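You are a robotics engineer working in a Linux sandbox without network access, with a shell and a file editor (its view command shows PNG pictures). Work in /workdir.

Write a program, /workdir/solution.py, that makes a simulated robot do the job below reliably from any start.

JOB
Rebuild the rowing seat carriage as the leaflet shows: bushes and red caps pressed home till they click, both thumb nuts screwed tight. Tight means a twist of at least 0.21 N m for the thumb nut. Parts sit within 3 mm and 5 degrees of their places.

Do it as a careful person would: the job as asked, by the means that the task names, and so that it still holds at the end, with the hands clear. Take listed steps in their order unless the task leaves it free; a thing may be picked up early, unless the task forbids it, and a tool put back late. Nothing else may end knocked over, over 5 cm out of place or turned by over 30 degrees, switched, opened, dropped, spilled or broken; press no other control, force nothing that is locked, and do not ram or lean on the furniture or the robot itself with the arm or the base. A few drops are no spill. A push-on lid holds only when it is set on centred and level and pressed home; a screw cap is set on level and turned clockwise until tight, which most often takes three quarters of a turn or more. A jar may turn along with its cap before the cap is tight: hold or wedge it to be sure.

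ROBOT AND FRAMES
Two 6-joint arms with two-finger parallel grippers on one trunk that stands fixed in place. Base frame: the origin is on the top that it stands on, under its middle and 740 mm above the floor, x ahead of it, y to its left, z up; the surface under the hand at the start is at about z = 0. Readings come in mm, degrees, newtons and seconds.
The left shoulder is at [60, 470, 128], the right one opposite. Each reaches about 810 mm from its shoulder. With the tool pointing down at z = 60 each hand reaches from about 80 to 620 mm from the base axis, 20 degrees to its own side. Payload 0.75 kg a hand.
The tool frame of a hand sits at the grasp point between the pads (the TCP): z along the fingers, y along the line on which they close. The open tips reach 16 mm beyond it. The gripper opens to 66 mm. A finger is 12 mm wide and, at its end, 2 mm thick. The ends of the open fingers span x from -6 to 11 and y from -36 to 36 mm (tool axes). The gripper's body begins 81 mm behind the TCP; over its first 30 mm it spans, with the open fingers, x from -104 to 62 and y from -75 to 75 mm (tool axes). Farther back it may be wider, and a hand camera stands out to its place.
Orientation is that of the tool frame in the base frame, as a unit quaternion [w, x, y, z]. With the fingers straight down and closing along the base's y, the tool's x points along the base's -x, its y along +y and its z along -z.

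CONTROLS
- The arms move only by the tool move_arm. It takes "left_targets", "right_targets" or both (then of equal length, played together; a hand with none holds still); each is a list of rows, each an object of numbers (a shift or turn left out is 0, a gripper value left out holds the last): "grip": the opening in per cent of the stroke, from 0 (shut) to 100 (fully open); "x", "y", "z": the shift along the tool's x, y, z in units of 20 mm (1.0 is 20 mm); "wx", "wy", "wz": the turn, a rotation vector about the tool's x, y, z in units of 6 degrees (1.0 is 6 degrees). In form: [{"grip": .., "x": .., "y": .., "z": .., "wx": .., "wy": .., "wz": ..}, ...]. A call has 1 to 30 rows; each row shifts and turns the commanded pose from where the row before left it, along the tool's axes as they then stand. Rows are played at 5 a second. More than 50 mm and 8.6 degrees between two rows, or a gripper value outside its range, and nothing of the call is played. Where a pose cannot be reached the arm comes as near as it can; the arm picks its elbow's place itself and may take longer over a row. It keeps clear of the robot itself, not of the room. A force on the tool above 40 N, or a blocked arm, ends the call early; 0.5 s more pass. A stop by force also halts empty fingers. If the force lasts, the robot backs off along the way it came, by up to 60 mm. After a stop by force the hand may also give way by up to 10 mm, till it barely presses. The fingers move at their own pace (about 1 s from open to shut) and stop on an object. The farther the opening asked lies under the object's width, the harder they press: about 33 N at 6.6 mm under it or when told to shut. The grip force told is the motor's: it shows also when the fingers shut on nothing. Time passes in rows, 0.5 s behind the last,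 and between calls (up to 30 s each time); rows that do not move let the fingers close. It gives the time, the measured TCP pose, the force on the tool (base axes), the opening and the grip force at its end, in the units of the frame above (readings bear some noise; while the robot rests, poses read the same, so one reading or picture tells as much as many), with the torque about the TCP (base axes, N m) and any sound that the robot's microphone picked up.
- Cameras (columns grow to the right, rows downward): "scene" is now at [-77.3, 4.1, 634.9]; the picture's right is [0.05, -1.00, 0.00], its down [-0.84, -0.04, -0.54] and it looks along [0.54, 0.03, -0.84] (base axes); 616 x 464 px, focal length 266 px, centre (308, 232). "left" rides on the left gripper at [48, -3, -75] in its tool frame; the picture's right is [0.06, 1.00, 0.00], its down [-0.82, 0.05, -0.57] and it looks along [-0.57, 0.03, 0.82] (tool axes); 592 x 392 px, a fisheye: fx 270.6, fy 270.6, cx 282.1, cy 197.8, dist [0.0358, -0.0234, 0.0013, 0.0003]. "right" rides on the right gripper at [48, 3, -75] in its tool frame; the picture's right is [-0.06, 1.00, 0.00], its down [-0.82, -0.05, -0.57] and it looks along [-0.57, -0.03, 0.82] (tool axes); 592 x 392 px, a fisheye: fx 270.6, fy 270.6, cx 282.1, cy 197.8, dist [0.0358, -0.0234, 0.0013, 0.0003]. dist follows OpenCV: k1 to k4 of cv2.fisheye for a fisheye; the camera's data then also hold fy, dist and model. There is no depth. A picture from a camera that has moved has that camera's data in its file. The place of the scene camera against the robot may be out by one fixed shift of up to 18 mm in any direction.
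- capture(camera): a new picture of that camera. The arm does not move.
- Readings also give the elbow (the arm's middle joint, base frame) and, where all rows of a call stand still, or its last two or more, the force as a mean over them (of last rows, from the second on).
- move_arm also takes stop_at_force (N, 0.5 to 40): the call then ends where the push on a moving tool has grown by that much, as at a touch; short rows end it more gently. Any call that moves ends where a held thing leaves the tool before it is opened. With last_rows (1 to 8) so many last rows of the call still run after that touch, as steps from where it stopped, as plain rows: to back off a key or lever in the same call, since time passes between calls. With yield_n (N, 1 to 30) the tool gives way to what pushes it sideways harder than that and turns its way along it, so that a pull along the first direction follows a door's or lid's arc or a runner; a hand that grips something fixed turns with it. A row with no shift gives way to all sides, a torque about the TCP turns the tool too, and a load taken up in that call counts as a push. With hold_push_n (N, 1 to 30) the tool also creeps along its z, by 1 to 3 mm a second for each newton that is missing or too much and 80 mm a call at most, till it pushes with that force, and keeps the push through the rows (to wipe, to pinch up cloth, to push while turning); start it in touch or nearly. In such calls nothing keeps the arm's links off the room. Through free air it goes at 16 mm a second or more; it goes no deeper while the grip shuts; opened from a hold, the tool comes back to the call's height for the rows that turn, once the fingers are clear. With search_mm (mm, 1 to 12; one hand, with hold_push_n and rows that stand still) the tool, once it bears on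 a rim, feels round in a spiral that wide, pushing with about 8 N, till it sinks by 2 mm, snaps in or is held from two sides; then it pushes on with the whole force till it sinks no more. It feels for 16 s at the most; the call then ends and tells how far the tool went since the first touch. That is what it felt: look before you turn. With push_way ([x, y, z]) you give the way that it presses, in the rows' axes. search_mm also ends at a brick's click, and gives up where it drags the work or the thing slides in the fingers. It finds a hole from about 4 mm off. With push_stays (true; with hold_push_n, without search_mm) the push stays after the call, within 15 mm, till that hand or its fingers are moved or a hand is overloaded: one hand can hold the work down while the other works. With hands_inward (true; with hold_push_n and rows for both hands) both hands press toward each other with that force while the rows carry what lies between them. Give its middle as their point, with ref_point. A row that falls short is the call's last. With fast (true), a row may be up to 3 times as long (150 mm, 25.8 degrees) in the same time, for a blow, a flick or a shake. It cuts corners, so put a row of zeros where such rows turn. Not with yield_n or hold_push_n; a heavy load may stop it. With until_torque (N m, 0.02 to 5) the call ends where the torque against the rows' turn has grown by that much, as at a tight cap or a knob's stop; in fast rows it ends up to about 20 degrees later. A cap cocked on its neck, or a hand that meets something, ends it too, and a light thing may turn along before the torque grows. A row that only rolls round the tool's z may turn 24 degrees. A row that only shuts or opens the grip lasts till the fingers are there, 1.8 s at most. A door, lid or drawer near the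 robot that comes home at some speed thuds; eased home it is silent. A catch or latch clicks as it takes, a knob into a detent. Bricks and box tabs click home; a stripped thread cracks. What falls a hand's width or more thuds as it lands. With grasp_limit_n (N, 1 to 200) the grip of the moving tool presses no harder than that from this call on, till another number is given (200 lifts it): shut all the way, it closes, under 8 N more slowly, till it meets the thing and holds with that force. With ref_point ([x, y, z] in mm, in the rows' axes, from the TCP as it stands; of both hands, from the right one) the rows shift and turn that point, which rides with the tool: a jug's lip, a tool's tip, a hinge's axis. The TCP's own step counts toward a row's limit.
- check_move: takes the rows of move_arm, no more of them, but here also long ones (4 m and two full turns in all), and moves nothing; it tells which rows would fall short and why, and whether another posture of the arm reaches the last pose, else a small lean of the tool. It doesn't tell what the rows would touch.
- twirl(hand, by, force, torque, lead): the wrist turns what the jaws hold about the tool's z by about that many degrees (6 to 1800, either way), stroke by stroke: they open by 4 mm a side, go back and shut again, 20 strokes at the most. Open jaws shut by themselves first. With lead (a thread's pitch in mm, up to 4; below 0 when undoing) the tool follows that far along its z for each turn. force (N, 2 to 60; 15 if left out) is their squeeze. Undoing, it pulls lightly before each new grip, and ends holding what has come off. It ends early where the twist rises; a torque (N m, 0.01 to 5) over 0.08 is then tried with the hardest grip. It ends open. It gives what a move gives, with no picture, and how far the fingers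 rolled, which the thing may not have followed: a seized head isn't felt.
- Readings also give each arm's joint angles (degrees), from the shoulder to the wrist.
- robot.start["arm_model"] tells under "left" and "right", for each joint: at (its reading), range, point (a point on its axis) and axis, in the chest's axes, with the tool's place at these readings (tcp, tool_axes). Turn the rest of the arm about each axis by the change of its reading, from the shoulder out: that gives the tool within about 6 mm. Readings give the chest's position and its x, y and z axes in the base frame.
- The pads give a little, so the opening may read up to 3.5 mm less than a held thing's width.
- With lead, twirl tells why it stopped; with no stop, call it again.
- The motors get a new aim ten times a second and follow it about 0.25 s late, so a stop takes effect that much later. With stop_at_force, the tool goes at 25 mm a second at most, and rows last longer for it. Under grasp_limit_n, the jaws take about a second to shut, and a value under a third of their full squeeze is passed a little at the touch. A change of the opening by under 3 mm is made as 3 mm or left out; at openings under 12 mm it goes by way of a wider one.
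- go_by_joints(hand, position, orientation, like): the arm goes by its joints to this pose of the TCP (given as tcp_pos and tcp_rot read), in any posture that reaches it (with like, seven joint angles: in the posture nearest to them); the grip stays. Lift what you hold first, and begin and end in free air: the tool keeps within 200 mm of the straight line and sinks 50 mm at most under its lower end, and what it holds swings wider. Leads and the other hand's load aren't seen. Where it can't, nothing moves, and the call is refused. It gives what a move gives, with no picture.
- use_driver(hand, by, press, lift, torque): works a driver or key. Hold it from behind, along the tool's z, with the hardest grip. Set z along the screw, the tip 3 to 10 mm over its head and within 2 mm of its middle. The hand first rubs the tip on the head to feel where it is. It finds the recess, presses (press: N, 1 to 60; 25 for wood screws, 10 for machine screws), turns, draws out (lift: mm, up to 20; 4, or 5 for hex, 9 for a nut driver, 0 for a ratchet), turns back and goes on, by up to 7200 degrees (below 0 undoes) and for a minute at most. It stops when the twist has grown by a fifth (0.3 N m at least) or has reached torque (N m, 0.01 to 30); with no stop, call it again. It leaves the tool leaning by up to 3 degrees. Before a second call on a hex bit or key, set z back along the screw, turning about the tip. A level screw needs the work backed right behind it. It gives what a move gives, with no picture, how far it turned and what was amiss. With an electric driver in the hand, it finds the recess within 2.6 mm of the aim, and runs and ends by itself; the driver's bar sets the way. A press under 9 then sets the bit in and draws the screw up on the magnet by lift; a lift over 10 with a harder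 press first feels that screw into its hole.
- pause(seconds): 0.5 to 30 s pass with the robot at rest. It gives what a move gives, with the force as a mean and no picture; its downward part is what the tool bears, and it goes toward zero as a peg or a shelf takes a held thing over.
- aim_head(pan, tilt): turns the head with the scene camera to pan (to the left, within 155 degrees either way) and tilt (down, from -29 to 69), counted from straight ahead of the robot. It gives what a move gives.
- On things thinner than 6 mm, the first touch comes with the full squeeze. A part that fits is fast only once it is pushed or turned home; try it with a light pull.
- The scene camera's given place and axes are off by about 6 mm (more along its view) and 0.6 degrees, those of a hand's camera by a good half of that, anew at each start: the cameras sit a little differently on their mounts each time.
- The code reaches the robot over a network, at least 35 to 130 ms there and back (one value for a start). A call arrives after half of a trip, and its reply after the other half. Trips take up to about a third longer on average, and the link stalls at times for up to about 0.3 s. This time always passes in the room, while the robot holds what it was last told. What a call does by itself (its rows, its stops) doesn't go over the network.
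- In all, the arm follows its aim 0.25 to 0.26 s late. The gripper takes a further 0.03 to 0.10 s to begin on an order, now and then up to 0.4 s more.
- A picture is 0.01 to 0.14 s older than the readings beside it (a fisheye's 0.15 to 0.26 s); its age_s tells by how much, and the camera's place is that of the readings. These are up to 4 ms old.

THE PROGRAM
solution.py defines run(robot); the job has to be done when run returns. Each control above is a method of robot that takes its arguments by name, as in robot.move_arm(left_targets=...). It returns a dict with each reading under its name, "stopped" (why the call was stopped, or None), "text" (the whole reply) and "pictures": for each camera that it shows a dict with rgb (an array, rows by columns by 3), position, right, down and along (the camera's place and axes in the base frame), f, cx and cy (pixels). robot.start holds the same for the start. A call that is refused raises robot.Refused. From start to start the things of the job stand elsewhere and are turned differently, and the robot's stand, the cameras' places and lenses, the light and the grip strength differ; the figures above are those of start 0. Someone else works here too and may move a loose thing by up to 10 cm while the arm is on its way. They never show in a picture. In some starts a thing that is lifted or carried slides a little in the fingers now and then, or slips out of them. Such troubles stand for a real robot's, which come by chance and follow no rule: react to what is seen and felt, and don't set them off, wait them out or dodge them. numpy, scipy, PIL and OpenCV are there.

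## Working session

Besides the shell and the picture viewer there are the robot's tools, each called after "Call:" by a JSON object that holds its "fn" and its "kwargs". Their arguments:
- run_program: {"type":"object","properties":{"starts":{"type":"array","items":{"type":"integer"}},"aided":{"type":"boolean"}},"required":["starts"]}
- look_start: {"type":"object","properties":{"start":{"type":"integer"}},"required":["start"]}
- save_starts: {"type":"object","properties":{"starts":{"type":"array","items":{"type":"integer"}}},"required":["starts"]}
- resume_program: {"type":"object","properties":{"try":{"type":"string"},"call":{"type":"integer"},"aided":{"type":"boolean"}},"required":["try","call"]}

Start 0 reads:
time_s: 0.0
left_tcp_pos: [334.2, 113.9, 232.9]
left_tcp_rot: [-0.007, 0.003, 1.0, 0.009]
left_force: [-0.2, 0.1, -0.2]
left_torque: [0.0, -0.01, -0.02]
left_width: 65.9
left_grip_force: 0.0
left_joint angles: [52.4, 19.7, 0.0, 62.2, 0.1, 99.4, 52.0]
left_elbow: [156.0, 345.8, 390.0]
right_tcp_pos: [326.1, -131.8, 233.0]
right_tcp_rot: [-0.008, -0.004, 1.0, -0.009]
right_force: [0.8, 0.1, -0.4]
right_torque: [0.0, -0.02, 0.04]
right_width: 65.9
right_grip_force: 0.1
right_joint angles: [51.8, 15.4, 0.0, 68.7, 0.1, 97.4, 51.2]
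right_elbow: [145.2, -362.1, 402.1]
chest position: [-0.2, 0.0, 127.9]
chest axes: [[1.0, 0.0004, 0.0], [-0.0004, 1.0, 0.0], [0.0, 0.0, 1.0]]
head pan, tilt: [2.9, 57.2]
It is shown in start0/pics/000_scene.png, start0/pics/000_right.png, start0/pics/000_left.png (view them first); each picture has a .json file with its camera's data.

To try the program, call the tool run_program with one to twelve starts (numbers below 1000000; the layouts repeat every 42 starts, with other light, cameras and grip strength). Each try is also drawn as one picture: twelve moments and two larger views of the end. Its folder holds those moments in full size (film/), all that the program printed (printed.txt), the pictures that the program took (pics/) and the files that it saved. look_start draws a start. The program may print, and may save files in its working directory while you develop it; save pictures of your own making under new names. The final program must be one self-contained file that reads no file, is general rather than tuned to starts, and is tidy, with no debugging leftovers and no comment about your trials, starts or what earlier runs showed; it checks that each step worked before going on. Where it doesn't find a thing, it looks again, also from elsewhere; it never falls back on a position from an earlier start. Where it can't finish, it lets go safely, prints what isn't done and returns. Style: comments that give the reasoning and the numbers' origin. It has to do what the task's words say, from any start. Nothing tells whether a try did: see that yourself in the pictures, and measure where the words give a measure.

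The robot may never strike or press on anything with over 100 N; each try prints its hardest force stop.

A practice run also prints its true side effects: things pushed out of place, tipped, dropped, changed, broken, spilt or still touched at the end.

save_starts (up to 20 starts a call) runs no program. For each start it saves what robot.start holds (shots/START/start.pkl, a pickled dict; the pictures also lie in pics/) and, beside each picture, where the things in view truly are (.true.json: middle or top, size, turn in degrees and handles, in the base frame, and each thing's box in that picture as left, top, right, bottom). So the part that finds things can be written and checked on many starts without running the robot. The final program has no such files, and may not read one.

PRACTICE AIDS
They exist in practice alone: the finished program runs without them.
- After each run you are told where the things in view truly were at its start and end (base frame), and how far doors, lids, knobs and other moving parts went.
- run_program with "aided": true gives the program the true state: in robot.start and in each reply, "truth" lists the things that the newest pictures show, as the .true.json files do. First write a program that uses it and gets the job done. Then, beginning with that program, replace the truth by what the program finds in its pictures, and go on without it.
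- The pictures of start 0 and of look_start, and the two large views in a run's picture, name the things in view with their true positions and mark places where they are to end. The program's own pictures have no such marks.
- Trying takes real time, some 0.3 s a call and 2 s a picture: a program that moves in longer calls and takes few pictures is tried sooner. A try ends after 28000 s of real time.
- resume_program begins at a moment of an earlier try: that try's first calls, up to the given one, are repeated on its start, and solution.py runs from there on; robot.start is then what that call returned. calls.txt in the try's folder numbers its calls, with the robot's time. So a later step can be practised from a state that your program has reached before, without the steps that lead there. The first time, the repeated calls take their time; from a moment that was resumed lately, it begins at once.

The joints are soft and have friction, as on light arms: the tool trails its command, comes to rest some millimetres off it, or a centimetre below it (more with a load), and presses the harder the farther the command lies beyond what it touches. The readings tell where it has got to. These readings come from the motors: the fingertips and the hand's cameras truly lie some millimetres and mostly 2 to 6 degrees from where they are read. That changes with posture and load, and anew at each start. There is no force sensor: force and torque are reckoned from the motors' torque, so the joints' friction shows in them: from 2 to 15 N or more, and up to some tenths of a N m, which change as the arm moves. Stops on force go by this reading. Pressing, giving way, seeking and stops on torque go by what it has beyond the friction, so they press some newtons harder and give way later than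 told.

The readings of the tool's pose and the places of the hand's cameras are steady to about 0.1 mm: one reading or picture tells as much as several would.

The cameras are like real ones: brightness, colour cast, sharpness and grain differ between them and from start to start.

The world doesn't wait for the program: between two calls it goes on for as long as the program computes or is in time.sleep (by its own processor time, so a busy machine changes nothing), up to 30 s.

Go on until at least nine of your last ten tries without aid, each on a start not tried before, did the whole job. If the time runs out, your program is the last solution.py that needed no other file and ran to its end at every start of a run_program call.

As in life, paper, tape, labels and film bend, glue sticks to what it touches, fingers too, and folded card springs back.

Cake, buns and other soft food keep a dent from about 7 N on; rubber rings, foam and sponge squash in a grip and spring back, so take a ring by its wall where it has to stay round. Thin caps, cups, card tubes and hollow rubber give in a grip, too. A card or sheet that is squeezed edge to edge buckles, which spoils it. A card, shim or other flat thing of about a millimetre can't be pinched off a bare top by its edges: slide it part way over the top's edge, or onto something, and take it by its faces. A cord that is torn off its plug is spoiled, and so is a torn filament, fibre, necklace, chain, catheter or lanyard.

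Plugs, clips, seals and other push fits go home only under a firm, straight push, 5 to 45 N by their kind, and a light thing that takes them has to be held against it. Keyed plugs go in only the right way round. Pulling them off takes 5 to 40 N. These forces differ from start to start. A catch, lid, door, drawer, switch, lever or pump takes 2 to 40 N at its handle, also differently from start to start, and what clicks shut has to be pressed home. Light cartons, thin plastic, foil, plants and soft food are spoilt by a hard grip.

```bash
cd /workdir; ls -laR . | head -50; cat start0/pics/*.json; nproc; free -g; python3 -V; pip list 2>/dev/null
```

```text
.:
total 16
drwxr-xr-x  4 agent agent 4096 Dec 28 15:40 .
drwxr-xr-x 22 root  root  4096 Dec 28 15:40 ..
drwxr-xr-x  2 agent agent 4096 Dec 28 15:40 pics
drwxr-xr-x  3 agent agent 4096 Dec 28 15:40 start0

./pics:
total 8
drwxr-xr-x 2 agent agent 4096 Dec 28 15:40 .
drwxr-xr-x 4 agent agent 4096 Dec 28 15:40 ..

./start0:
total 12
drwxr-xr-x 3 agent agent 4096 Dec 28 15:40 .
drwxr-xr-x 4 agent agent 4096 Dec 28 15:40 ..
drwxr-xr-x 2 agent agent 4096 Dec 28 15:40 pics

./start0/pics:
total 1088
drwxr-xr-x 2 agent agent   4096 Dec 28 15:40 .
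drwxr-xr-x 3 agent agent   4096 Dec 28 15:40 ..
-rw-r--r-- 1 agent agent    271 Jan  1  1970 000_left.json
-rw-r--r-- 1 agent agent 293861 Jan  1  1970 000_left.png
-rw-r--r-- 1 agent agent    274 Jan  1  1970 000_right.json
-rw-r--r-- 1 agent agent 298430 Jan  1  1970 000_right.png
-rw-r--r-- 1 agent agent    193 Jan  1  1970 000_scene.json
-rw-r--r-- 1 agent agent 496198 Jan  1  1970 000_scene.png
{"position": [288.0, 110.1, 308.2], "right": [-0.0552, 0.9983, 0.0164], "down": [0.8248, 0.0364, 0.5644], "along": [0.5628, 0.0447, -0.8254], "f": 270.6, "cx": 282.1, "cy": 197.8, "fy": 270.6, "dist": [0.0358, -0.0234, 0.0013, 0.0003], "model": "fisheye", "age_s": 0.167}{"position": [278.8, -127.4, 308.3], "right": [0.0505, 0.9985, -0.0201], "down": [0.8263, -0.0305, 0.5624], "along": [0.5608, -0.0449, -0.8267], "f": 270.6, "cx": 282.1, "cy": 197.8, "fy": 270.6, "dist": [0.0358, -0.0234, 0.0013, 0.0003], "model": "fisheye", "age_s": 0.234}{"position": [-77.3, 4.1, 634.9], "right": [0.0508, -0.9987, 0.0], "down": [-0.8391, -0.0426, -0.5424], "along": [0.5417, 0.0275, -0.8401], "f": 265.8, "cx": 308.0, "cy": 232.0, "age_s": 0.048}2
               total        used        free      shared  buff/cache   available
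Mem:               3           0           3           0           0           3
Swap:              0           0           0
Python 3.13.15
```

View /workdir/start0/pics/000_scene.png

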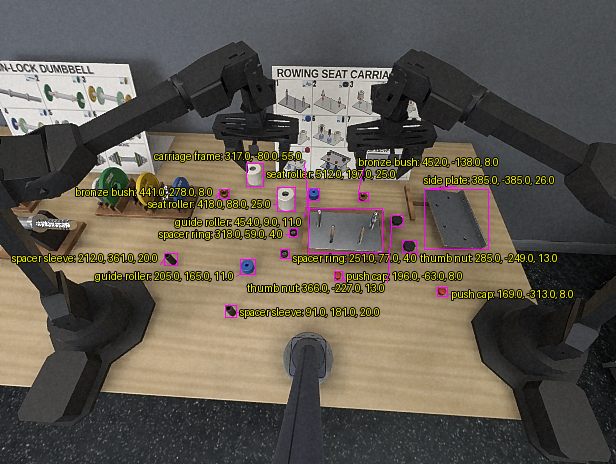

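View /workdir/start0/pics/000_right.png

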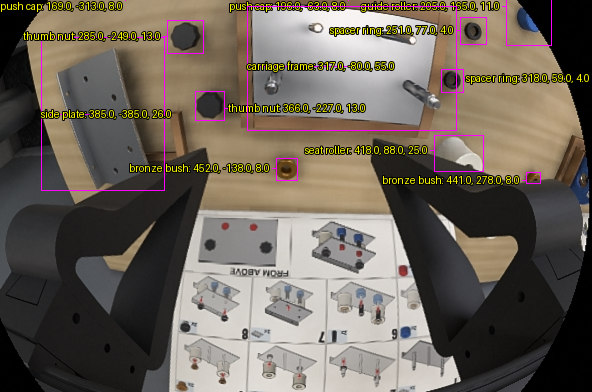

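View /workdir/start0/pics/000_left.png

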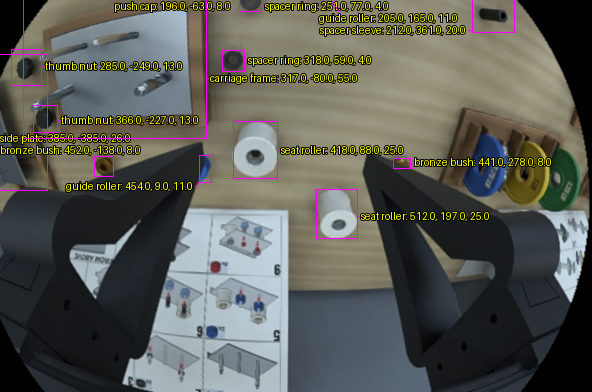

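Call:
{"fn": "save_starts", "kwargs": {"starts": [0,1,2,3,4,5,6,7,8,9,10,11,12,13,14,15,16,17,18,19]}}

```text
shots/0: start.pkl, pics/000_scene.true.json, pics/000_right.true.json, pics/000_left.true.json
shots/1: start.pkl, pics/000_scene.true.json, pics/000_right.true.json, pics/000_left.true.json
shots/2: start.pkl, pics/000_scene.true.json, pics/000_right.true.json, pics/000_left.true.json
shots/3: start.pkl, pics/000_scene.true.json, pics/000_right.true.json, pics/000_left.true.json
shots/4: start.pkl, pics/000_scene.true.json, pics/000_right.true.json, pics/000_left.true.json
shots/5: start.pkl, pics/000_scene.true.json, pics/000_right.true.json, pics/000_left.true.json
shots/6: start.pkl, pics/000_scene.true.json, pics/000_right.true.json, pics/000_left.true.json
shots/7: start.pkl, pics/000_scene.true.json, pics/000_right.true.json, pics/000_left.true.json
shots/8: start.pkl, pics/000_scene.true.json, pics/000_right.true.json, pics/000_left.true.json
shots/9: start.pkl, pics/000_scene.true.json, pics/000_right.true.json, pics/000_left.true.json
shots/10: start.pkl, pics/000_scene.true.json, pics/000_right.true.json, pics/000_left.true.json
shots/11: start.pkl, pics/000_scene.true.json, pics/000_right.true.json, pics/000_left.true.json
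shots/12: start.pkl, pics/000_scene.true.json, pics/000_right.true.json, pics/000_left.true.json
shots/13: start.pkl, pics/000_scene.true.json, pics/000_right.true.json, pics/000_left.true.json
shots/14: start.pkl, pics/000_scene.true.json, pics/000_right.true.json, pics/000_left.true.json
shots/15: start.pkl, pics/000_scene.true.json, pics/000_right.true.json, pics/000_left.true.json
shots/16: start.pkl, pics/000_scene.true.json, pics/000_right.true.json, pics/000_left.true.json
shots/17: start.pkl, pics/000_scene.true.json, pics/000_right.true.json, pics/000_left.true.json
shots/18: start.pkl, pics/000_scene.true.json, pics/000_right.true.json, pics/000_left.true.json
shots/19: start.pkl, pics/000_scene.true.json, pics/000_right.true.json, pics/000_left.true.json
```

Call:
{"fn": "look_start", "kwargs": {"start": 1}}

```text
time_s: 0.0
left_tcp_pos: [349.9, 45.6, 231.8]
left_tcp_rot: [-0.006, 0.003, 1.0, 0.011]
left_force: [0.8, -1.9, 1.6]
left_torque: [0.03, 0.03, -0.01]
left_width: 66.0
left_grip_force: 0.0
left_joint angles: [55.7, 41.2, 0.0, 25.9, 0.0, 114.3, 55.2]
left_elbow: [197.0, 270.1, 315.1]
right_tcp_pos: [395.1, -471.3, 225.9]
right_tcp_rot: [-0.01, 0.0, 1.0, 0.0]
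right_force: [-0.2, -0.8, -0.8]
right_torque: [0.0, 0.01, 0.02]
right_width: 66.0
right_grip_force: 0.1
right_joint angles: [-0.2, -3.9, 0.0, 95.0, 0.0, 90.1, -0.3]
right_elbow: [99.1, -470.0, 431.1]
chest position: [0.1, 0.0, 128.1]
chest axes: [[1.0, 0.0, 0.0], [0.0, 1.0, 0.0], [0.0, 0.0, 1.0]]
head pan, tilt: [-17.7, 63.0]
pictures: runs/002_start1/pics/000_scene.png, runs/002_start1/pics/000_right.png, runs/002_start1/pics/000_left.png
```

```bash
cd /workdir; ls -R shots/0 runs | head -50; cat shots/0/pics/000_scene.true.json; python3 -c "
import pickle
d=pickle.load(open('shots/0/start.pkl','rb'))
for k,v in d.items():
    if k!='pictures': print(k, v)
print({k:{a:(b.shape if a=='rgb' else b) for a,b in v.items()} for k,v in d['pictures'].items()})
"; python3 -c "
import importlib.metadata as m
print([(d.name,d.version) for d in m.distributions()])"; which gcc g++ cc
```

```text
runs:
002_start1

runs/002_start1:
pics

runs/002_start1/pics:
000_left.json
000_left.png
000_right.json
000_right.png
000_scene.json
000_scene.png

shots/0:
pics
start.pkl

shots/0/pics:
000_left.json
000_left.png
000_left.true.json
000_right.json
000_right.png
000_right.true.json
000_scene.json
000_scene.png
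000_scene.true.json
{"time_s": 0.0, "things": [{"name": "side plate", "centre": [385.0, -385.0, 26.0], "size": [190.0, 118.0, 22.0], "yaw": -174.0, "tilt": 13, "foot_top_z": [0.0, 53.0], "box": [424, 189, 488, 249]}, {"name": "spacer ring", "centre": [251.0, 77.0, 4.0], "size": [22.0, 22.0, 8.0], "yaw": 8.0, "tilt": 0, "foot_top_z": [0.0, 8.0], "box": [280, 249, 289, 258]}, {"name": "seat roller", "centre": [418.0, 88.0, 25.0], "size": [46.0, 46.0, 50.0], "yaw": 82.0, "tilt": 0, "foot_top_z": [0.0, 50.0], "box": [277, 187, 295, 211]}, {"name": "guide roller", "centre": [205.0, 165.0, 11.0], "size": [31.0, 31.0, 22.0], "yaw": 173.0, "tilt": 0, "foot_top_z": [0.0, 22.0], "box": [240, 259, 255, 274]}, {"name": "spacer sleeve", "centre": [91.0, 181.0, 20.0], "size": [16.0, 16.0, 40.0], "yaw": -4.0, "tilt": 0, "foot_top_z": [0.0, 40.0], "box": [225, 305, 236, 317]}, {"name": "spacer ring", "centre": [318.0, 59.0, 4.0], "size": [22.0, 22.0, 8.0], "yaw": -110.0, "tilt": 0, "foot_top_z": [0.0, 8.0], "box": [289, 228, 297, 237]}, {"name": "seat roller", "centre": [512.0, 197.0, 25.0], "size": [46.0, 46.0, 50.0], "yaw": -59.0, "tilt": 0, "foot_top_z": [0.0, 50.0], "box": [246, 163, 263, 186]}, {"name": "guide roller", "centre": [454.0, 9.0, 11.0], "size": [31.0, 31.0, 22.0], "yaw": 9.0, "tilt": 0, "foot_top_z": [0.0, 22.0], "box": [308, 188, 319, 200]}, {"name": "spacer sleeve", "centre": [212.0, 361.0, 20.0], "size": [16.0, 16.0, 40.0], "yaw": 169.0, "tilt": 0, "foot_top_z": [0.0, 40.0], "box": [164, 253, 177, 265]}, {"name": "bronze bush", "centre": [452.0, -138.0, 8.0], "size": [28.0, 28.0, 16.0], "yaw": -17.0, "tilt": 0, "foot_top_z": [0.0, 16.0], "box": [358, 192, 368, 201]}, {"name": "thumb nut", "centre": [285.0, -249.0, 13.0], "size": [30.0, 30.0, 25.0], "yaw": -8.0, "tilt":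 0, "foot_top_z": [0.0, 25.0], "box": [402, 240, 416, 252]}, {"name": "push cap", "centre": [196.0, -63.0, 8.0], "size": [18.0, 18.0, 16.0], "yaw": 121.0, "tilt": 0, "foot_top_z": [0.0, 16.0], "box": [334, 271, 342, 280]}, {"name": "bronze bush", "centre": [441.0, 278.0, 8.0], "size": [28.0, 28.0, 16.0], "yaw": -39.0, "tilt": 0, "foot_top_z": [0.0, 16.0], "box": [219, 189, 229, 198]}, {"name": "thumb nut", "centre": [366.0, -227.0, 13.0], "size": [30.0, 30.0, 25.0], "yaw": -76.0, "tilt": 0, "foot_top_z": [0.0, 25.0], "box": [391, 215, 403, 226]}, {"name": "push cap", "centre": [169.0, -313.0, 8.0], "size": [18.0, 18.0, 16.0], "yaw": -83.0, "tilt": 0, "foot_top_z": [0.0, 16.0], "box": [437, 287, 447, 296]}, {"name": "carriage frame", "centre": [317.0, -80.0, 55.0], "size": [190.0, 118.0, 98.0], "yaw": -90.0, "tilt": 0, "foot_top_z": [6.0, 105.0], "box": [308, 208, 382, 252]}]}stopped None
text time_s: 0.0
left_tcp_pos: [334.2, 113.9, 232.9]
left_tcp_rot: [-0.007, 0.003, 1.0, 0.009]
left_force: [-0.2, 0.1, -0.2]
left_torque: [0.0, -0.01, -0.02]
left_width: 65.9
left_grip_force: 0.0
left_joint angles: [52.4, 19.7, 0.0, 62.2, 0.1, 99.4, 52.0]
left_elbow: [156.0, 345.8, 390.0]
right_tcp_pos: [326.1, -131.8, 233.0]
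right_tcp_rot: [-0.008, -0.004, 1.0, -0.009]
right_force: [0.8, 0.1, -0.4]
right_torque: [0.0, -0.02, 0.04]
right_width: 65.9
right_grip_force: 0.1
right_joint angles: [51.8, 15.4, 0.0, 68.7, 0.1, 97.4, 51.2]
right_elbow: [145.2, -362.1, 402.1]
chest position: [-0.2, 0.0, 127.9]
chest axes: [[1.0, 0.0004, 0.0], [-0.0004, 1.0, 0.0], [0.0, 0.0, 1.0]]
head pan, tilt: [2.9, 57.2]
time_s 0.0
left_tcp_pos [334.2, 113.9, 232.9]
left_tcp_rot [-0.007, 0.003, 1.0, 0.009]
left_force [-0.2, 0.1, -0.2]
left_torque [0.0, -0.01, -0.02]
left_width 65.9
left_grip_force 0.0
left_joint angles [52.4, 19.7, 0.0, 62.2, 0.1, 99.4, 52.0]
left_elbow [156.0, 345.8, 390.0]
right_tcp_pos [326.1, -131.8, 233.0]
right_tcp_rot [-0.008, -0.004, 1.0, -0.009]
right_force [0.8, 0.1, -0.4]
right_torque [0.0, -0.02, 0.04]
right_width 65.9
right_grip_force 0.1
right_joint angles [51.8, 15.4, 0.0, 68.7, 0.1, 97.4, 51.2]
right_elbow [145.2, -362.1, 402.1]
chest position [-0.2, 0.0, 127.9]
chest axes [[1.0, 0.0004, 0.0], [-0.0004, 1.0, 0.0], [0.0, 0.0, 1.0]]
head pan, tilt [2.9, 57.2]
arm_model {'left': {'at': [52.39, 19.68, 0.0, 62.22, 0.06, 99.4, 52.04], 'range': [[-175.0, 175.0], [-104.0, 70.0], [0.0, 0.0], [2.0, 178.0], [-175.0, 175.0], [-105.0, 126.0], [-175.0, 175.0]], 'point': [[60.0, 470.0, -48.0], [60.0, 470.0, 0.0], [60.0, 470.0, 0.0], [155.9, 345.5, 262.5], [276.7, 188.7, 290.6], [337.1, 110.2, 304.7], [335.6, 112.1, 200.0]], 'axis': [[0.0, 0.0, -1.0], [0.7922, 0.6102, 0.0], [0.0, 0.0, 0.0], [0.7922, 0.6102, 0.0], [-0.6041, 0.7843, -0.1408], [0.7923, 0.6101, -0.0011], [0.0147, -0.0174, 0.9997]], 'slides': [False, False, False, False, False, False, False], 'tcp': [334.3, 113.7, 105.0], 'tool_axes': [[-0.9999, 0.0054, 0.014], [0.0056, 0.9998, 0.0173], [-0.0139, 0.0174, -0.9998]]}, 'right': {'at': [51.75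, 15.36, 0.0, 68.69, 0.12, 97.37, 51.24], 'range': [[-175.0, 175.0], [-104.0, 70.0], [0.0, 0.0], [2.0, 178.0], [-175.0, 175.0], [-105.0, 126.0], [-175.0, 175.0]], 'point': [[60.0, -470.0, -48.0], [60.0, -470.0, 0.0], [60.0, -470.0, 0.0], [144.7, -362.5, 273.6], [267.9, -206.3, 294.3], [329.5, -128.2, 304.7], [327.7, -130.1, 200.0]], 'axis': [[0.0, 0.0, 1.0], [-0.7853, 0.6191, 0.0], [0.0, 0.0, 0.0], [-0.7853, 0.6191, 0.0], [0.6157, 0.7811, 0.1038], [-0.7855, 0.6189, 0.002], [-0.0169, -0.0181, -0.9997]], 'slides': [False, False, False, False, False, False, False], 'tcp': [326.2, -131.8, 105.0], 'tool_axes': [[-0.9998, -0.0083, 0.0162], [-0.0085, 0.9998, -0.018], [-0.0161, -0.0181, -0.9997]]}}
{'scene': {'position': array([-77.3,   4.1, 634.9]), 'right': array([ 0.0508, -0.9987,  0.    ]), 'down': array([-0.8391, -0.0426, -0.5424]), 'along': array([ 0.5417,  0.0275, -0.8401]), 'f': 265.8, 'cx': 308.0, 'cy': 232.0, 'age_s': 0.048, 'rgb': (464, 616, 3)}, 'right': {'position': array([ 278.8, -127.4,  308.3]), 'right': array([ 0.0505,  0.9985, -0.0201]), 'down': array([ 0.8263, -0.0305,  0.5624]), 'along': array([ 0.5608, -0.0449, -0.8267]), 'f': 270.6, 'cx': 282.1, 'cy': 197.8, 'fy': 270.6, 'dist': array([ 0.0358, -0.0234,  0.0013,  0.0003]), 'model': 'fisheye', 'age_s': 0.234, 'rgb': (392, 592, 3)}, 'left': {'position': array([288. , 110.1, 308.2]), 'right': array([-0.0552,  0.9983,  0.0164]), 'down': array([0.8248, 0.0364, 0.5644]), 'along': array([ 0.5628,  0.0447, -0.8254]), 'f': 270.6, 'cx': 282.1, 'cy': 197.8, 'fy': 270.6, 'dist': array([ 0.0358, -0.0234,  0.0013,  0.0003]), 'model': 'fisheye', 'age_s': 0.167, 'rgb': (392, 592, 3)}}
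[('opencv-python-headless', '4.12.0.88'), ('PyOpenGL', '3.1.10'), ('scipy', '1.16.1'), ('pillow', '12.3.0'), ('fsspec', '2024.12.0'), ('numpy', '2.3.5'), ('absl-py', '2.2.2'), ('glfw', '2.10.0'), ('mujoco', '3.10.0'), ('etils', '1.12.0'), ('typing_extensions', '4.15.0'), ('importlib_resources', '6.4.4'), ('zipp', '3.21.0')]which: no gcc in (/usr/local/sbin:/usr/local/bin:/usr/sbin:/usr/bin:/sbin:/bin)
which: no g++ in (/usr/local/sbin:/usr/local/bin:/usr/sbin:/usr/bin:/sbin:/bin)
which: no cc in (/usr/local/sbin:/usr/local/bin:/usr/sbin:/usr/bin:/sbin:/bin)
```

View /workdir/runs/002_start1/pics/000_scene.png

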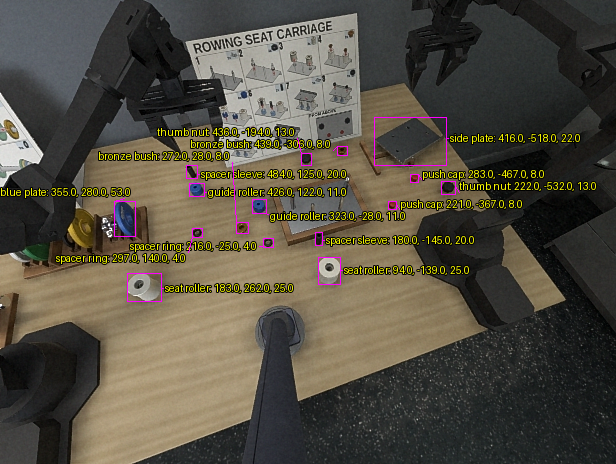

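Call:
{"fn": "save_starts", "kwargs": {"starts": [20,21,22,23,24,25,26,27,28,29,30,31,32,33,34,35,36,37,38,39]}}

```text
shots/20: start.pkl, pics/000_scene.true.json, pics/000_right.true.json, pics/000_left.true.json
shots/21: start.pkl, pics/000_scene.true.json, pics/000_right.true.json, pics/000_left.true.json
shots/22: start.pkl, pics/000_scene.true.json, pics/000_right.true.json, pics/000_left.true.json
shots/23: start.pkl, pics/000_scene.true.json, pics/000_right.true.json, pics/000_left.true.json
shots/24: start.pkl, pics/000_scene.true.json, pics/000_right.true.json, pics/000_left.true.json
shots/25: start.pkl, pics/000_scene.true.json, pics/000_right.true.json, pics/000_left.true.json
shots/26: start.pkl, pics/000_scene.true.json, pics/000_right.true.json, pics/000_left.true.json
shots/27: start.pkl, pics/000_scene.true.json, pics/000_right.true.json, pics/000_left.true.json
shots/28: start.pkl, pics/000_scene.true.json, pics/000_right.true.json, pics/000_left.true.json
shots/29: start.pkl, pics/000_scene.true.json, pics/000_right.true.json, pics/000_left.true.json
shots/30: start.pkl, pics/000_scene.true.json, pics/000_right.true.json, pics/000_left.true.json
shots/31: start.pkl, pics/000_scene.true.json, pics/000_right.true.json, pics/000_left.true.json
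shots/32: start.pkl, pics/000_scene.true.json, pics/000_right.true.json, pics/000_left.true.json
shots/33: start.pkl, pics/000_scene.true.json, pics/000_right.true.json, pics/000_left.true.json
shots/34: start.pkl, pics/000_scene.true.json, pics/000_right.true.json, pics/000_left.true.json
shots/35: start.pkl, pics/000_scene.true.json, pics/000_right.true.json, pics/000_left.true.json
shots/36: start.pkl, pics/000_scene.true.json, pics/000_right.true.json, pics/000_left.true.json
shots/37: start.pkl, pics/000_scene.true.json, pics/000_right.true.json, pics/000_left.true.json
shots/38: start.pkl, pics/000_scene.true.json, pics/000_right.true.json, pics/000_left.true.json
shots/39: start.pkl, pics/000_scene.true.json, pics/000_right.true.json, pics/000_left.true.json
```

Call:
{"fn": "save_starts", "kwargs": {"starts": [40,41,42,43]}}

```text
shots/40: start.pkl, pics/000_scene.true.json, pics/000_right.true.json, pics/000_left.true.json
shots/41: start.pkl, pics/000_scene.true.json, pics/000_right.true.json, pics/000_left.true.json
shots/42: start.pkl, pics/000_scene.true.json, pics/000_right.true.json, pics/000_left.true.json
shots/43: start.pkl, pics/000_scene.true.json, pics/000_right.true.json, pics/000_left.true.json
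```

```bash
cd /workdir; mkdir -p dev tmp; cat > dev/truth.py <<'E'
import json,pickle,numpy as np
def truth(s):
    out=[]
    for c in ['scene','left','right']:
        for t in json.load(open(f'/workdir/shots/{s}/pics/000_{c}.true.json'))['things']:
            if not any(o['name']==t['name'] and o.get('centre')==t.get('centre') for o in out): out.append(t)
    return out
def start(s): return pickle.load(open(f'/workdir/shots/{s}/start.pkl','rb'))
if __name__=='__main__':
    import collections
    for s in range(44):
        T=truth(s); d=start(s)
        f=[t for t in T if t['name']=='carriage frame']; p=[t for t in T if t['name']=='side plate']
        print(s,len(T),'F',[(t['centre'],t['yaw'],t['size']) for t in f],'P',[(t['centre'],t['yaw'],t['tilt'],t['foot_top_z']) for t in p], d['left_tcp_pos'],d['right_tcp_pos'])
    print(collections.Counter((t['name'],tuple(t['size']),t['tilt'],tuple(t['foot_top_z'])) for s in range(44) for t in truth(s) if t['name']!='side plate'))
E
python3 dev/truth.py
python3 -c "
import cv2,numpy as np
ims=[cv2.imread(f'shots/{s}/pics/000_scene.png') for s in range(2,8)]
cv2.imwrite('tmp/a.png',np.vstack([np.hstack(ims[:3]),np.hstack(ims[3:])]))
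"
```

```text
0 16 F [([317.0, -80.0, 55.0], -90.0, [190.0, 118.0, 98.0])] P [([385.0, -385.0, 26.0], -174.0, 13, [0.0, 53.0])] [334.2, 113.9, 232.9] [326.1, -131.8, 233.0]
1 16 F [] P [([416.0, -518.0, 22.0], 111.0, 6, [0.0, 44.0])] [349.9, 45.6, 231.8] [395.1, -471.3, 225.9]
2 16 F [([267.0, -80.0, 55.0], -90.0, [190.0, 118.0, 98.0])] P [([403.0, -436.0, 20.0], 19.0, 6, [0.0, 40.0])] [280.7, 67.9, 274.3] [276.0, -221.9, 328.8]
3 16 F [([317.0, -80.0, 55.0], -90.0, [190.0, 118.0, 98.0])] P [([430.0, -360.0, 25.0], 103.0, 0, [14.0, 36.0])] [322.5, 144.8, 266.1] [320.6, -146.2, 233.9]
4 16 F [([317.0, -80.0, 55.0], -90.0, [190.0, 118.0, 98.0])] P [([363.0, -373.0, 23.0], 85.0, 10, [0.0, 45.0])] [325.0, 138.1, 234.1] [269.6, -101.4, 284.1]
5 16 F [] P [([365.0, -420.0, 22.0], -67.0, 6, [0.0, 44.0])] [391.1, 320.0, 234.2] [281.9, -58.3, 280.3]
6 16 F [([317.0, -80.0, 55.0], -90.0, [190.0, 118.0, 98.0])] P [([243.0, -410.0, 11.0], -38.0, 0, [0.0, 22.0])] [329.1, 128.1, 233.5] [322.9, -141.0, 233.7]
7 16 F [([317.0, -80.0, 55.0], -90.0, [190.0, 118.0, 98.0])] P [([289.0, -448.0, 19.0], -57.0, 7, [0.0, 37.0])] [330.6, 123.9, 233.7] [339.0, -95.1, 233.2]
8 16 F [([317.0, -80.0, 55.0], -90.0, [190.0, 118.0, 98.0])] P [([491.0, -429.0, 20.0], 23.0, 9, [0.0, 40.0])] [325.5, 136.6, 233.8] [327.3, -131.3, 257.8]
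9 16 F [([317.0, -80.0, 55.0], -90.0, [190.0, 118.0, 98.0])] P [([299.0, -437.0, 19.0], -3.0, 5, [0.0, 38.0])] [271.7, 99.0, 278.6] [319.9, -147.3, 234.6]
10 16 F [([317.0, -130.0, 55.0], -90.0, [190.0, 118.0, 98.0])] P [([400.0, -451.0, 24.0], 105.0, 7, [0.0, 47.0])] [335.7, 108.9, 233.1] [313.5, -162.2, 234.0]
11 16 F [([267.0, -80.0, 55.0], -90.0, [190.0, 118.0, 98.0])] P [([326.0, -433.0, 20.0], -173.0, 7, [0.0, 39.0])] [358.7, 215.1, 233.9] [347.1, -55.0, 232.2]
12 16 F [([317.0, -80.0, 55.0], -90.0, [190.0, 118.0, 98.0])] P [([516.0, -389.0, 25.0], -173.0, 14, [0.0, 50.0])] [324.3, 140.7, 233.7] [307.0, -174.7, 234.3]
13 16 F [([317.0, -80.0, 55.0], -90.0, [190.0, 118.0, 98.0])] P [([377.0, -300.0, 24.0], -16.0, 7, [0.0, 48.0])] [335.8, 109.5, 266.6] [306.7, -175.6, 270.2]
14 16 F [([317.0, -80.0, 55.0], -90.0, [190.0, 118.0, 98.0])] P [([402.0, -334.0, 25.0], -32.0, 0, [14.0, 36.0])] [327.5, 133.8, 279.0] [355.6, -217.6, 233.8]
15 16 F [([317.0, -130.0, 55.0], -90.0, [190.0, 118.0, 98.0])] P [([448.0, -487.0, 20.0], 30.0, 6, [0.0, 41.0])] [345.5, 70.9, 232.0] [338.0, -293.8, 274.8]
16 16 F [([267.0, -130.0, 55.0], -90.0, [190.0, 118.0, 98.0])] P [([356.0, -416.0, 24.0], 8.0, 6, [5.0, 42.0])] [287.9, 10.1, 231.8] [287.3, -207.6, 302.8]
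17 16 F [([317.0, -80.0, 55.0], -90.0, [190.0, 118.0, 98.0])] P [([433.0, -353.0, 25.0], 95.0, 0, [14.0, 36.0])] [318.0, 153.2, 234.0] [345.6, -61.7, 231.7]
18 16 F [([317.0, -80.0, 55.0], -90.0, [190.0, 118.0, 98.0])] P [([442.0, -330.0, 25.0], -88.0, 0, [14.0, 36.0])] [317.2, 157.6, 281.9] [316.8, -154.9, 233.7]
19 16 F [([317.0, -80.0, 55.0], -90.0, [190.0, 118.0, 98.0])] P [([396.0, -281.0, 26.0], 20.0, 4, [9.0, 43.0])] [306.4, 176.4, 234.0] [334.5, -109.0, 233.1]
20 16 F [([317.0, -80.0, 55.0], -90.0, [190.0, 118.0, 98.0])] P [([426.0, -370.0, 24.0], 4.0, 7, [5.0, 43.0])] [280.0, 69.9, 279.8] [308.5, -172.1, 234.5]
21 16 F [([317.0, -80.0, 55.0], -90.0, [190.0, 118.0, 98.0])] P [([495.0, -409.0, 22.0], 164.0, 8, [0.0, 45.0])] [309.2, 171.2, 233.9] [337.0, -99.6, 233.2]
22 16 F [([317.0, -80.0, 55.0], -90.0, [190.0, 118.0, 98.0])] P [([451.0, -411.0, 21.0], 178.0, 10, [0.0, 43.0])] [287.6, 14.7, 232.0] [277.2, -220.9, 325.8]
23 16 F [([217.0, -80.0, 55.0], -90.0, [190.0, 118.0, 98.0])] P [([332.0, -416.0, 22.0], -39.0, 6, [0.0, 44.0])] [340.0, 94.6, 233.3] [310.3, -167.6, 234.3]
24 16 F [([317.0, -80.0, 55.0], -90.0, [190.0, 118.0, 98.0])] P [([329.0, -381.0, 19.0], -111.0, 8, [0.0, 38.0])] [284.5, 51.5, 278.5] [353.3, -222.4, 234.6]
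25 16 F [([267.0, -80.0, 55.0], -90.0, [190.0, 118.0, 98.0])] P [([435.0, -380.0, 25.0], -170.0, 0, [14.0, 36.0])] [301.3, 187.0, 276.1] [340.8, -84.7, 233.0]
26 16 F [([317.0, -80.0, 55.0], -90.0, [190.0, 118.0, 98.0])] P [([468.0, -370.0, 24.0], 5.0, 7, [5.0, 44.0])] [334.5, 114.7, 260.8] [319.4, -149.6, 234.0]
27 16 F [([317.0, -80.0, 55.0], -90.0, [190.0, 118.0, 98.0])] P [([444.0, -386.0, 25.0], 97.0, 0, [14.0, 36.0])] [347.5, 61.1, 232.3] [330.9, -256.2, 285.2]
28 16 F [([317.0, -80.0, 55.0], -90.0, [190.0, 118.0, 98.0])] P [([442.0, -330.0, 25.0], -88.0, 0, [14.0, 36.0])] [346.2, 68.0, 232.3] [296.1, -193.4, 269.9]
29 16 F [] P [([434.0, -414.0, 22.0], 142.0, 6, [0.0, 45.0])] [300.2, 470.1, 322.5] [275.6, -222.1, 328.2]
30 16 F [([317.0, -80.0, 55.0], -90.0, [190.0, 118.0, 98.0])] P [([464.0, -417.0, 21.0], -10.0, 8, [0.0, 42.0])] [341.3, 88.9, 232.9] [357.2, -216.2, 234.3]
31 16 F [([317.0, -80.0, 55.0], -90.0, [190.0, 118.0, 98.0])] P [([365.0, -417.0, 22.0], -145.0, 6, [0.0, 44.0])] [323.8, 141.4, 259.3] [324.1, -139.1, 233.7]
32 16 F [([317.0, -80.0, 55.0], -90.0, [190.0, 118.0, 98.0])] P [([426.0, -319.0, 25.0], 85.0, 0, [14.0, 36.0])] [320.0, 150.0, 233.6] [344.2, -73.5, 232.6]
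33 16 F [([217.0, -80.0, 55.0], -90.0, [190.0, 118.0, 98.0])] P [([382.0, -403.0, 23.0], 25.0, 8, [0.0, 47.0])] [293.7, 197.0, 287.5] [275.7, -81.8, 280.1]
34 16 F [([217.0, -80.0, 55.0], -90.0, [190.0, 118.0, 98.0])] P [([300.0, -429.0, 21.0], 72.0, 5, [0.0, 43.0])] [337.4, 102.9, 233.4] [313.5, -162.2, 234.6]
35 16 F [([317.0, -80.0, 55.0], -90.0, [190.0, 118.0, 98.0])] P [([382.0, -288.0, 25.0], -17.0, 0, [14.0, 36.0])] [346.0, 69.0, 232.6] [304.2, -179.3, 235.0]
36 16 F [([267.0, -130.0, 55.0], -90.0, [190.0, 118.0, 98.0])] P [([333.0, -406.0, 25.0], -114.0, 0, [14.0, 36.0])] [346.2, 65.6, 232.5] [304.0, -179.8, 262.0]
37 16 F [([317.0, -80.0, 55.0], -90.0, [190.0, 118.0, 98.0])] P [([393.0, -396.0, 24.0], -157.0, 8, [0.0, 48.0])] [337.6, 102.6, 233.2] [321.5, -144.0, 233.9]
38 16 F [([267.0, -80.0, 55.0], -90.0, [190.0, 118.0, 98.0])] P [([430.0, -411.0, 22.0], -93.0, 7, [0.0, 45.0])] [317.8, 154.6, 234.0] [329.4, -124.2, 264.8]
39 16 F [([317.0, -80.0, 55.0], -90.0, [190.0, 118.0, 98.0])] P [([415.0, -446.0, 19.0], -12.0, 8, [0.0, 37.0])] [315.3, 160.9, 256.6] [328.7, -125.9, 233.6]
40 16 F [([317.0, -80.0, 55.0], -90.0, [190.0, 118.0, 98.0])] P [([359.0, -426.0, 20.0], 178.0, 8, [0.0, 39.0])] [335.4, 110.9, 270.3] [312.2, -162.8, 234.4]
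41 16 F [([317.0, -80.0, 55.0], -90.0, [190.0, 118.0, 98.0])] P [([448.0, -446.0, 20.0], -47.0, 5, [-1.0, 41.0])] [310.3, 169.5, 276.0] [278.3, -72.2, 258.0]
42 16 F [([317.0, -80.0, 55.0], -90.0, [190.0, 118.0, 98.0])] P [([385.0, -385.0, 26.0], -174.0, 13, [0.0, 53.0])] [314.7, 161.5, 234.2] [333.7, -110.5, 232.7]
43 16 F [] P [([416.0, -518.0, 22.0], 111.0, 6, [0.0, 44.0])] [349.5, 48.1, 232.1] [394.6, -471.2, 226.2]
Counter({('seat roller', (46.0, 46.0, 50.0), 0, (0.0, 50.0)): 88, ('guide roller', (31.0, 31.0, 22.0), 0, (0.0, 22.0)): 88, ('spacer sleeve', (16.0, 16.0, 40.0), 0, (0.0, 40.0)): 88, ('bronze bush', (28.0, 28.0, 16.0), 0, (0.0, 16.0)): 88, ('thumb nut', (30.0, 30.0, 25.0), 0, (0.0, 25.0)): 88, ('push cap', (18.0, 18.0, 16.0), 0, (0.0, 16.0)): 88, ('spacer ring', (22.0, 22.0, 8.0), 0, (0.0, 8.0)): 87, ('carriage frame', (190.0, 118.0, 98.0), 0, (6.0, 105.0)): 40, ('blue plate', (82.0, 82.0, 10.0), 90, (12.0, 95.0)): 4, ('yellow plate', (93.0, 93.0, 11.0), 90, (12.0, 105.0)): 1})
```

View /workdir/tmp/a.png

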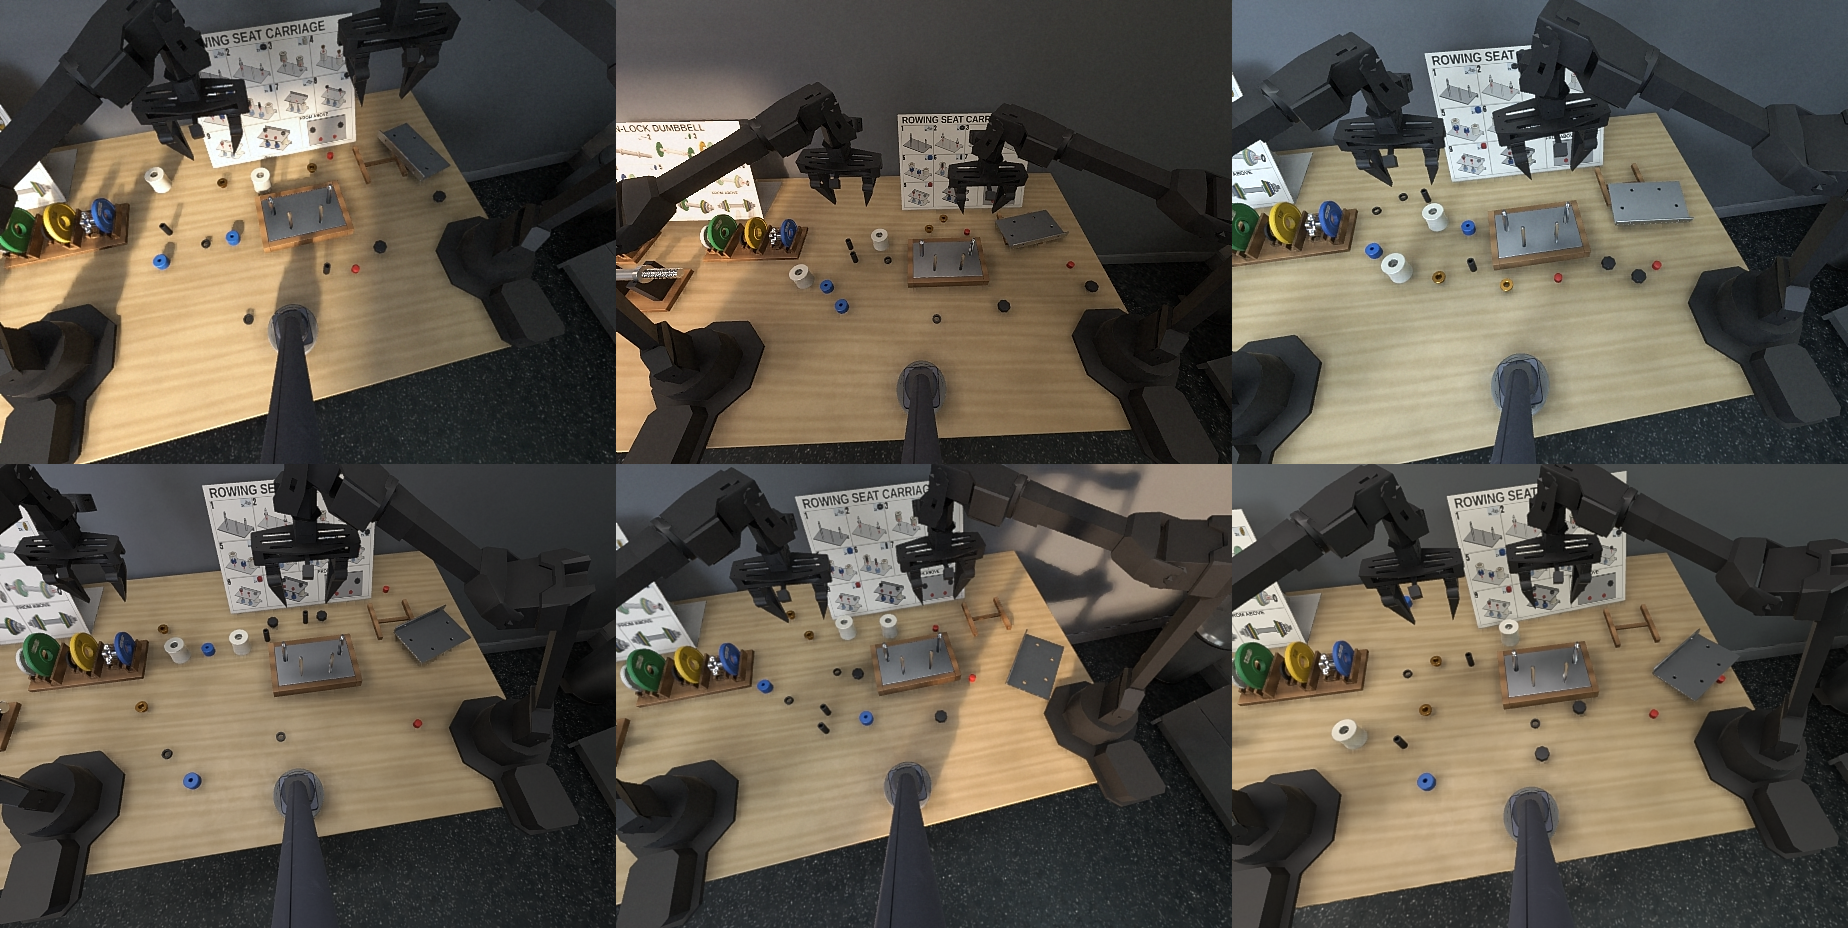

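```bash
cd /workdir; cat > solution.py <<'E'
import numpy as np, os, sys
from scipy.spatial.transform import Rotation as Rot
def q2R(q): return Rot.from_quat([q[1],q[2],q[3],q[0]]).as_matrix()
DOWN=np.diag([-1.,1,-1])
def Rz(a): return Rot.from_euler('z',a,degrees=True).as_matrix()
def Ry(a): return Rot.from_euler('y',a,degrees=True).as_matrix()
def rows(p0,R0,p1,R1,step=40,ang=8,grip=None):
    rv=Rot.from_matrix(R0.T@R1).as_rotvec()
    n=int(max(1,np.ceil(np.linalg.norm(p1-p0)/step),np.ceil(np.degrees(np.linalg.norm(rv))/ang)))
    out=[];R=R0
    for i in range(n):
        d=R.T@(p1-p0)/n/20; w=np.degrees(rv)/n/6
        r=dict(x=d[0],y=d[1],z=d[2],wx=w[0],wy=w[1],wz=w[2])
        r={k:float(v) for k,v in r.items()}
        if grip is not None: r['grip']=grip
        out.append(r); R=R@Rot.from_rotvec(rv/n).as_matrix()
    return out
def run(robot):
    print(os.getcwd(), os.listdir('.'), os.path.exists('/workdir/dev'), sys.version, os.cpu_count())
    st={'r':robot.start}
    def go(h,p,R,**k):
        r=st['r']; p0=np.array(r[h+'_tcp_pos']);R0=q2R(r[h+'_tcp_rot'])
        r=robot.move_arm(**{h+'_targets':rows(p0,R0,np.array(p,float),R,**k)})
        st['r']=r
        print('go',p,'->',r[h+'_tcp_pos'],np.degrees(Rot.from_matrix(R.T@q2R(r[h+'_tcp_rot'])).as_rotvec()).round(1),r['stopped'],list(r['pictures']),r['time_s'])
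        return r
    r=go('left',[300,350,250],DOWN); print(r['text'])
    for i in range(3):
        r=robot.move_arm(right_targets=[{}]); print(r['right_tcp_pos'])
    go('right',[400,-80,230],Ry(-40)@DOWN); r=robot.capture(camera='right'); print(r['text'])
    for p in ([450,-10,190],[450,-80,190],[450,-150,190],[440,-10,120],[440,-80,120],[440,-150,120]):
        go('right',p,Ry(-35)@DOWN); robot.capture(camera='right')
    go('right',[317,-80,200],DOWN); robot.capture(camera='right')
    go('right',[317,-80,140],DOWN); robot.capture(camera='right')
    go('right',[317,-80,140],Ry(30)@DOWN); robot.capture(camera='right')
    go('right',[380,-380,150],DOWN); robot.capture(camera='right')
    go('right',[380,-380,100],Rz(60)@DOWN); robot.capture(camera='right')
    go('right',[285,-249,60],DOWN); robot.capture(camera='right')
    go('right',[285,-350,250],DOWN); robot.capture(camera='scene')
E
```

```text
(no output)
```

Call:
{"fn": "run_program", "kwargs": {"starts": [0], "aided": true}}

```text
start 0: the program ran to its end; ended at 27 s after 32 calls; force stops 0; side effects: none; picture: runs/005_start0/film.png
truly, at the start (base frame, mm): side plate middle [385.0, -385.0, 26.0], turned -174.0 degrees; spacer ring middle [251.0, 77.0, 4.0], turned 8.0 degrees; seat roller middle [418.0, 88.0, 25.0], turned 82.0 degrees; guide roller middle [205.0, 165.0, 11.0], turned 173.0 degrees; spacer sleeve middle [91.0, 181.0, 20.0], turned -4.0 degrees; spacer ring middle [318.0, 59.0, 4.0], turned -110.0 degrees; seat roller middle [512.0, 197.0, 25.0], turned -59.0 degrees; guide roller middle [454.0, 9.0, 11.0], turned 9.0 degrees; spacer sleeve middle [212.0, 361.0, 20.0], turned 169.0 degrees; bronze bush middle [452.0, -138.0, 8.0], turned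 -17.0 degrees; thumb nut middle [285.0, -249.0, 13.0], turned -8.0 degrees; push cap middle [196.0, -63.0, 8.0], turned 121.0 degrees; bronze bush middle [441.0, 278.0, 8.0], turned -39.0 degrees; thumb nut middle [366.0, -227.0, 13.0], turned -76.0 degrees; push cap middle [169.0, -313.0, 8.0], turned -83.0 degrees; carriage frame middle [317.0, -80.0, 55.0], turned -90.0 degrees
truly, at the end (base frame, mm): side plate middle [385.0, -385.0, 26.0], turned -174.0 degrees; spacer ring middle [251.0, 77.0, 4.0], turned 8.0 degrees; seat roller middle [418.0, 88.0, 25.0], turned 82.0 degrees; guide roller middle [205.0, 165.0, 11.0], turned 173.0 degrees; spacer sleeve middle [91.0, 181.0, 20.0], turned -4.0 degrees; spacer ring middle [318.0, 59.0, 4.0], turned -110.0 degrees; seat roller middle [512.0, 197.0, 25.0], turned -59.0 degrees; guide roller middle [454.0, 9.0, 11.0], turned 9.0 degrees; spacer sleeve middle [212.0, 361.0, 20.0], turned 169.0 degrees; bronze bush middle [452.0, -138.0, 8.0], turned -17.0 degrees; thumb nut middle [285.0, -249.0, 13.0], turned -8.0 degrees; push cap middle [196.0, -63.0, 8.0], turned 121.0 degrees; bronze bush middle [441.0, 278.0, 8.0], turned -39.0 degrees; thumb nut middle [366.0, -227.0, 13.0], turned -76.0 degrees; push cap middle [169.0, -313.0, 8.0], turned -83.0 degrees; blue plate middle [405.0, 380.0, 53.0], turned 91.0 degrees
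/workdir/runs/005_start0 ['.link', 'solution.py', 'printed.txt', 'pics'] True 3.13.15 (main, Aug  5 2026, 12:25:43) [GCC 15.3.0] 2
go [300, 350, 250] -> [305.6, 346.0, 249.4] [ 0.5  0.  -0.2] None [] 1.8
time_s: 1.8
left_tcp_pos: [305.6, 346.0, 249.4]
left_tcp_rot: [0.0, -0.002, 1.0, -0.004]
left_force: [2.6, -0.8, 1.4]
left_torque: [-0.05, -0.04, 0.03]
left_width: 65.9
left_grip_force: 0.1
left_joint angles: [26.5, -15.9, 0.0, 102.8, 0.4, 93.0, 26.7]
left_elbow: [37.8, 480.9, 433.1]
right_tcp_pos: [326.0, -131.9, 233.0]
right_tcp_rot: [-0.008, -0.004, 1.0, -0.009]
right_force: [0.9, 0.5, -0.3]
right_torque: [-0.02, -0.01, 0.01]
right_width: 65.9
right_grip_force: 0.0
right_joint angles: [51.8, 15.4, 0.0, 68.7, 0.1, 97.4, 51.2]
right_elbow: [145.1, -363.2, 402.1]
left joints allow a turn about the tool's z of: [200.0, -140.0]
chest position: [-0.2, 0.0, 127.9]
chest axes: [[1.0, 0.0, 0.0], [0.0, 1.0, 0.0], [0.0, 0.0, 1.0]]
head pan, tilt: [2.9, 57.2]
[326.0, -131.9, 232.9]
[326.0, -131.9, 232.9]
[326.0, -131.9, 232.9]
go [400, -80, 230] -> [399.7, -81.4, 236.4] [-0.3  0.3  0.6] None [] 6.0
taken
go [450, -10, 190] -> [444.7, -10.8, 181.6] [ 0.4 -0.3 -0.9] None [] 7.5
go [450, -80, 190] -> [455.4, -77.3, 182.5] [ 0.4  0.3 -0.1] None [] 8.8
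go [450, -150, 190] -> [452.3, -150.7, 192.5] [0.1 0.3 0.6] None [] 9.9
go [440, -10, 120] -> [434.4, -10.2, 125.3] [-0.4 -0.2 -0.4] None [] 11.5
go [440, -80, 120] -> [441.3, -76.7, 115.1] [-0.   0.2 -0.1] None [] 12.6
go [440, -150, 120] -> [441.4, -150.8, 121.4] [-0.2 -0.2  0.6] None [] 13.7
go [317, -80, 200] -> [316.6, -85.5, 202.3] [ 0.5 -0.8 -0.3] None [] 15.7
go [317, -80, 140] -> [318.1, -77.3, 147.8] [-0.8 -0.5 -0.1] None [] 16.8
go [317, -80, 140] -> [314.5, -80.7, 132.3] [0.8 0.2 0.6] None [] 18.3
go [380, -380, 150] -> [381.4, -374.2, 146.1] [-1.3  1.1  0.5] None [] 20.6
go [380, -380, 100] -> [380.3, -382.2, 105.6] [ 0.8 -0.6 -0. ] None [] 23.0
go [285, -249, 60] -> [286.9, -254.2, 57.1] [ 0.5  0.  -0.7] None [] 25.3
go [285, -350, 250] -> [279.0, -351.0, 238.7] [0.1 0.9 0.1] None [] 27.2
```

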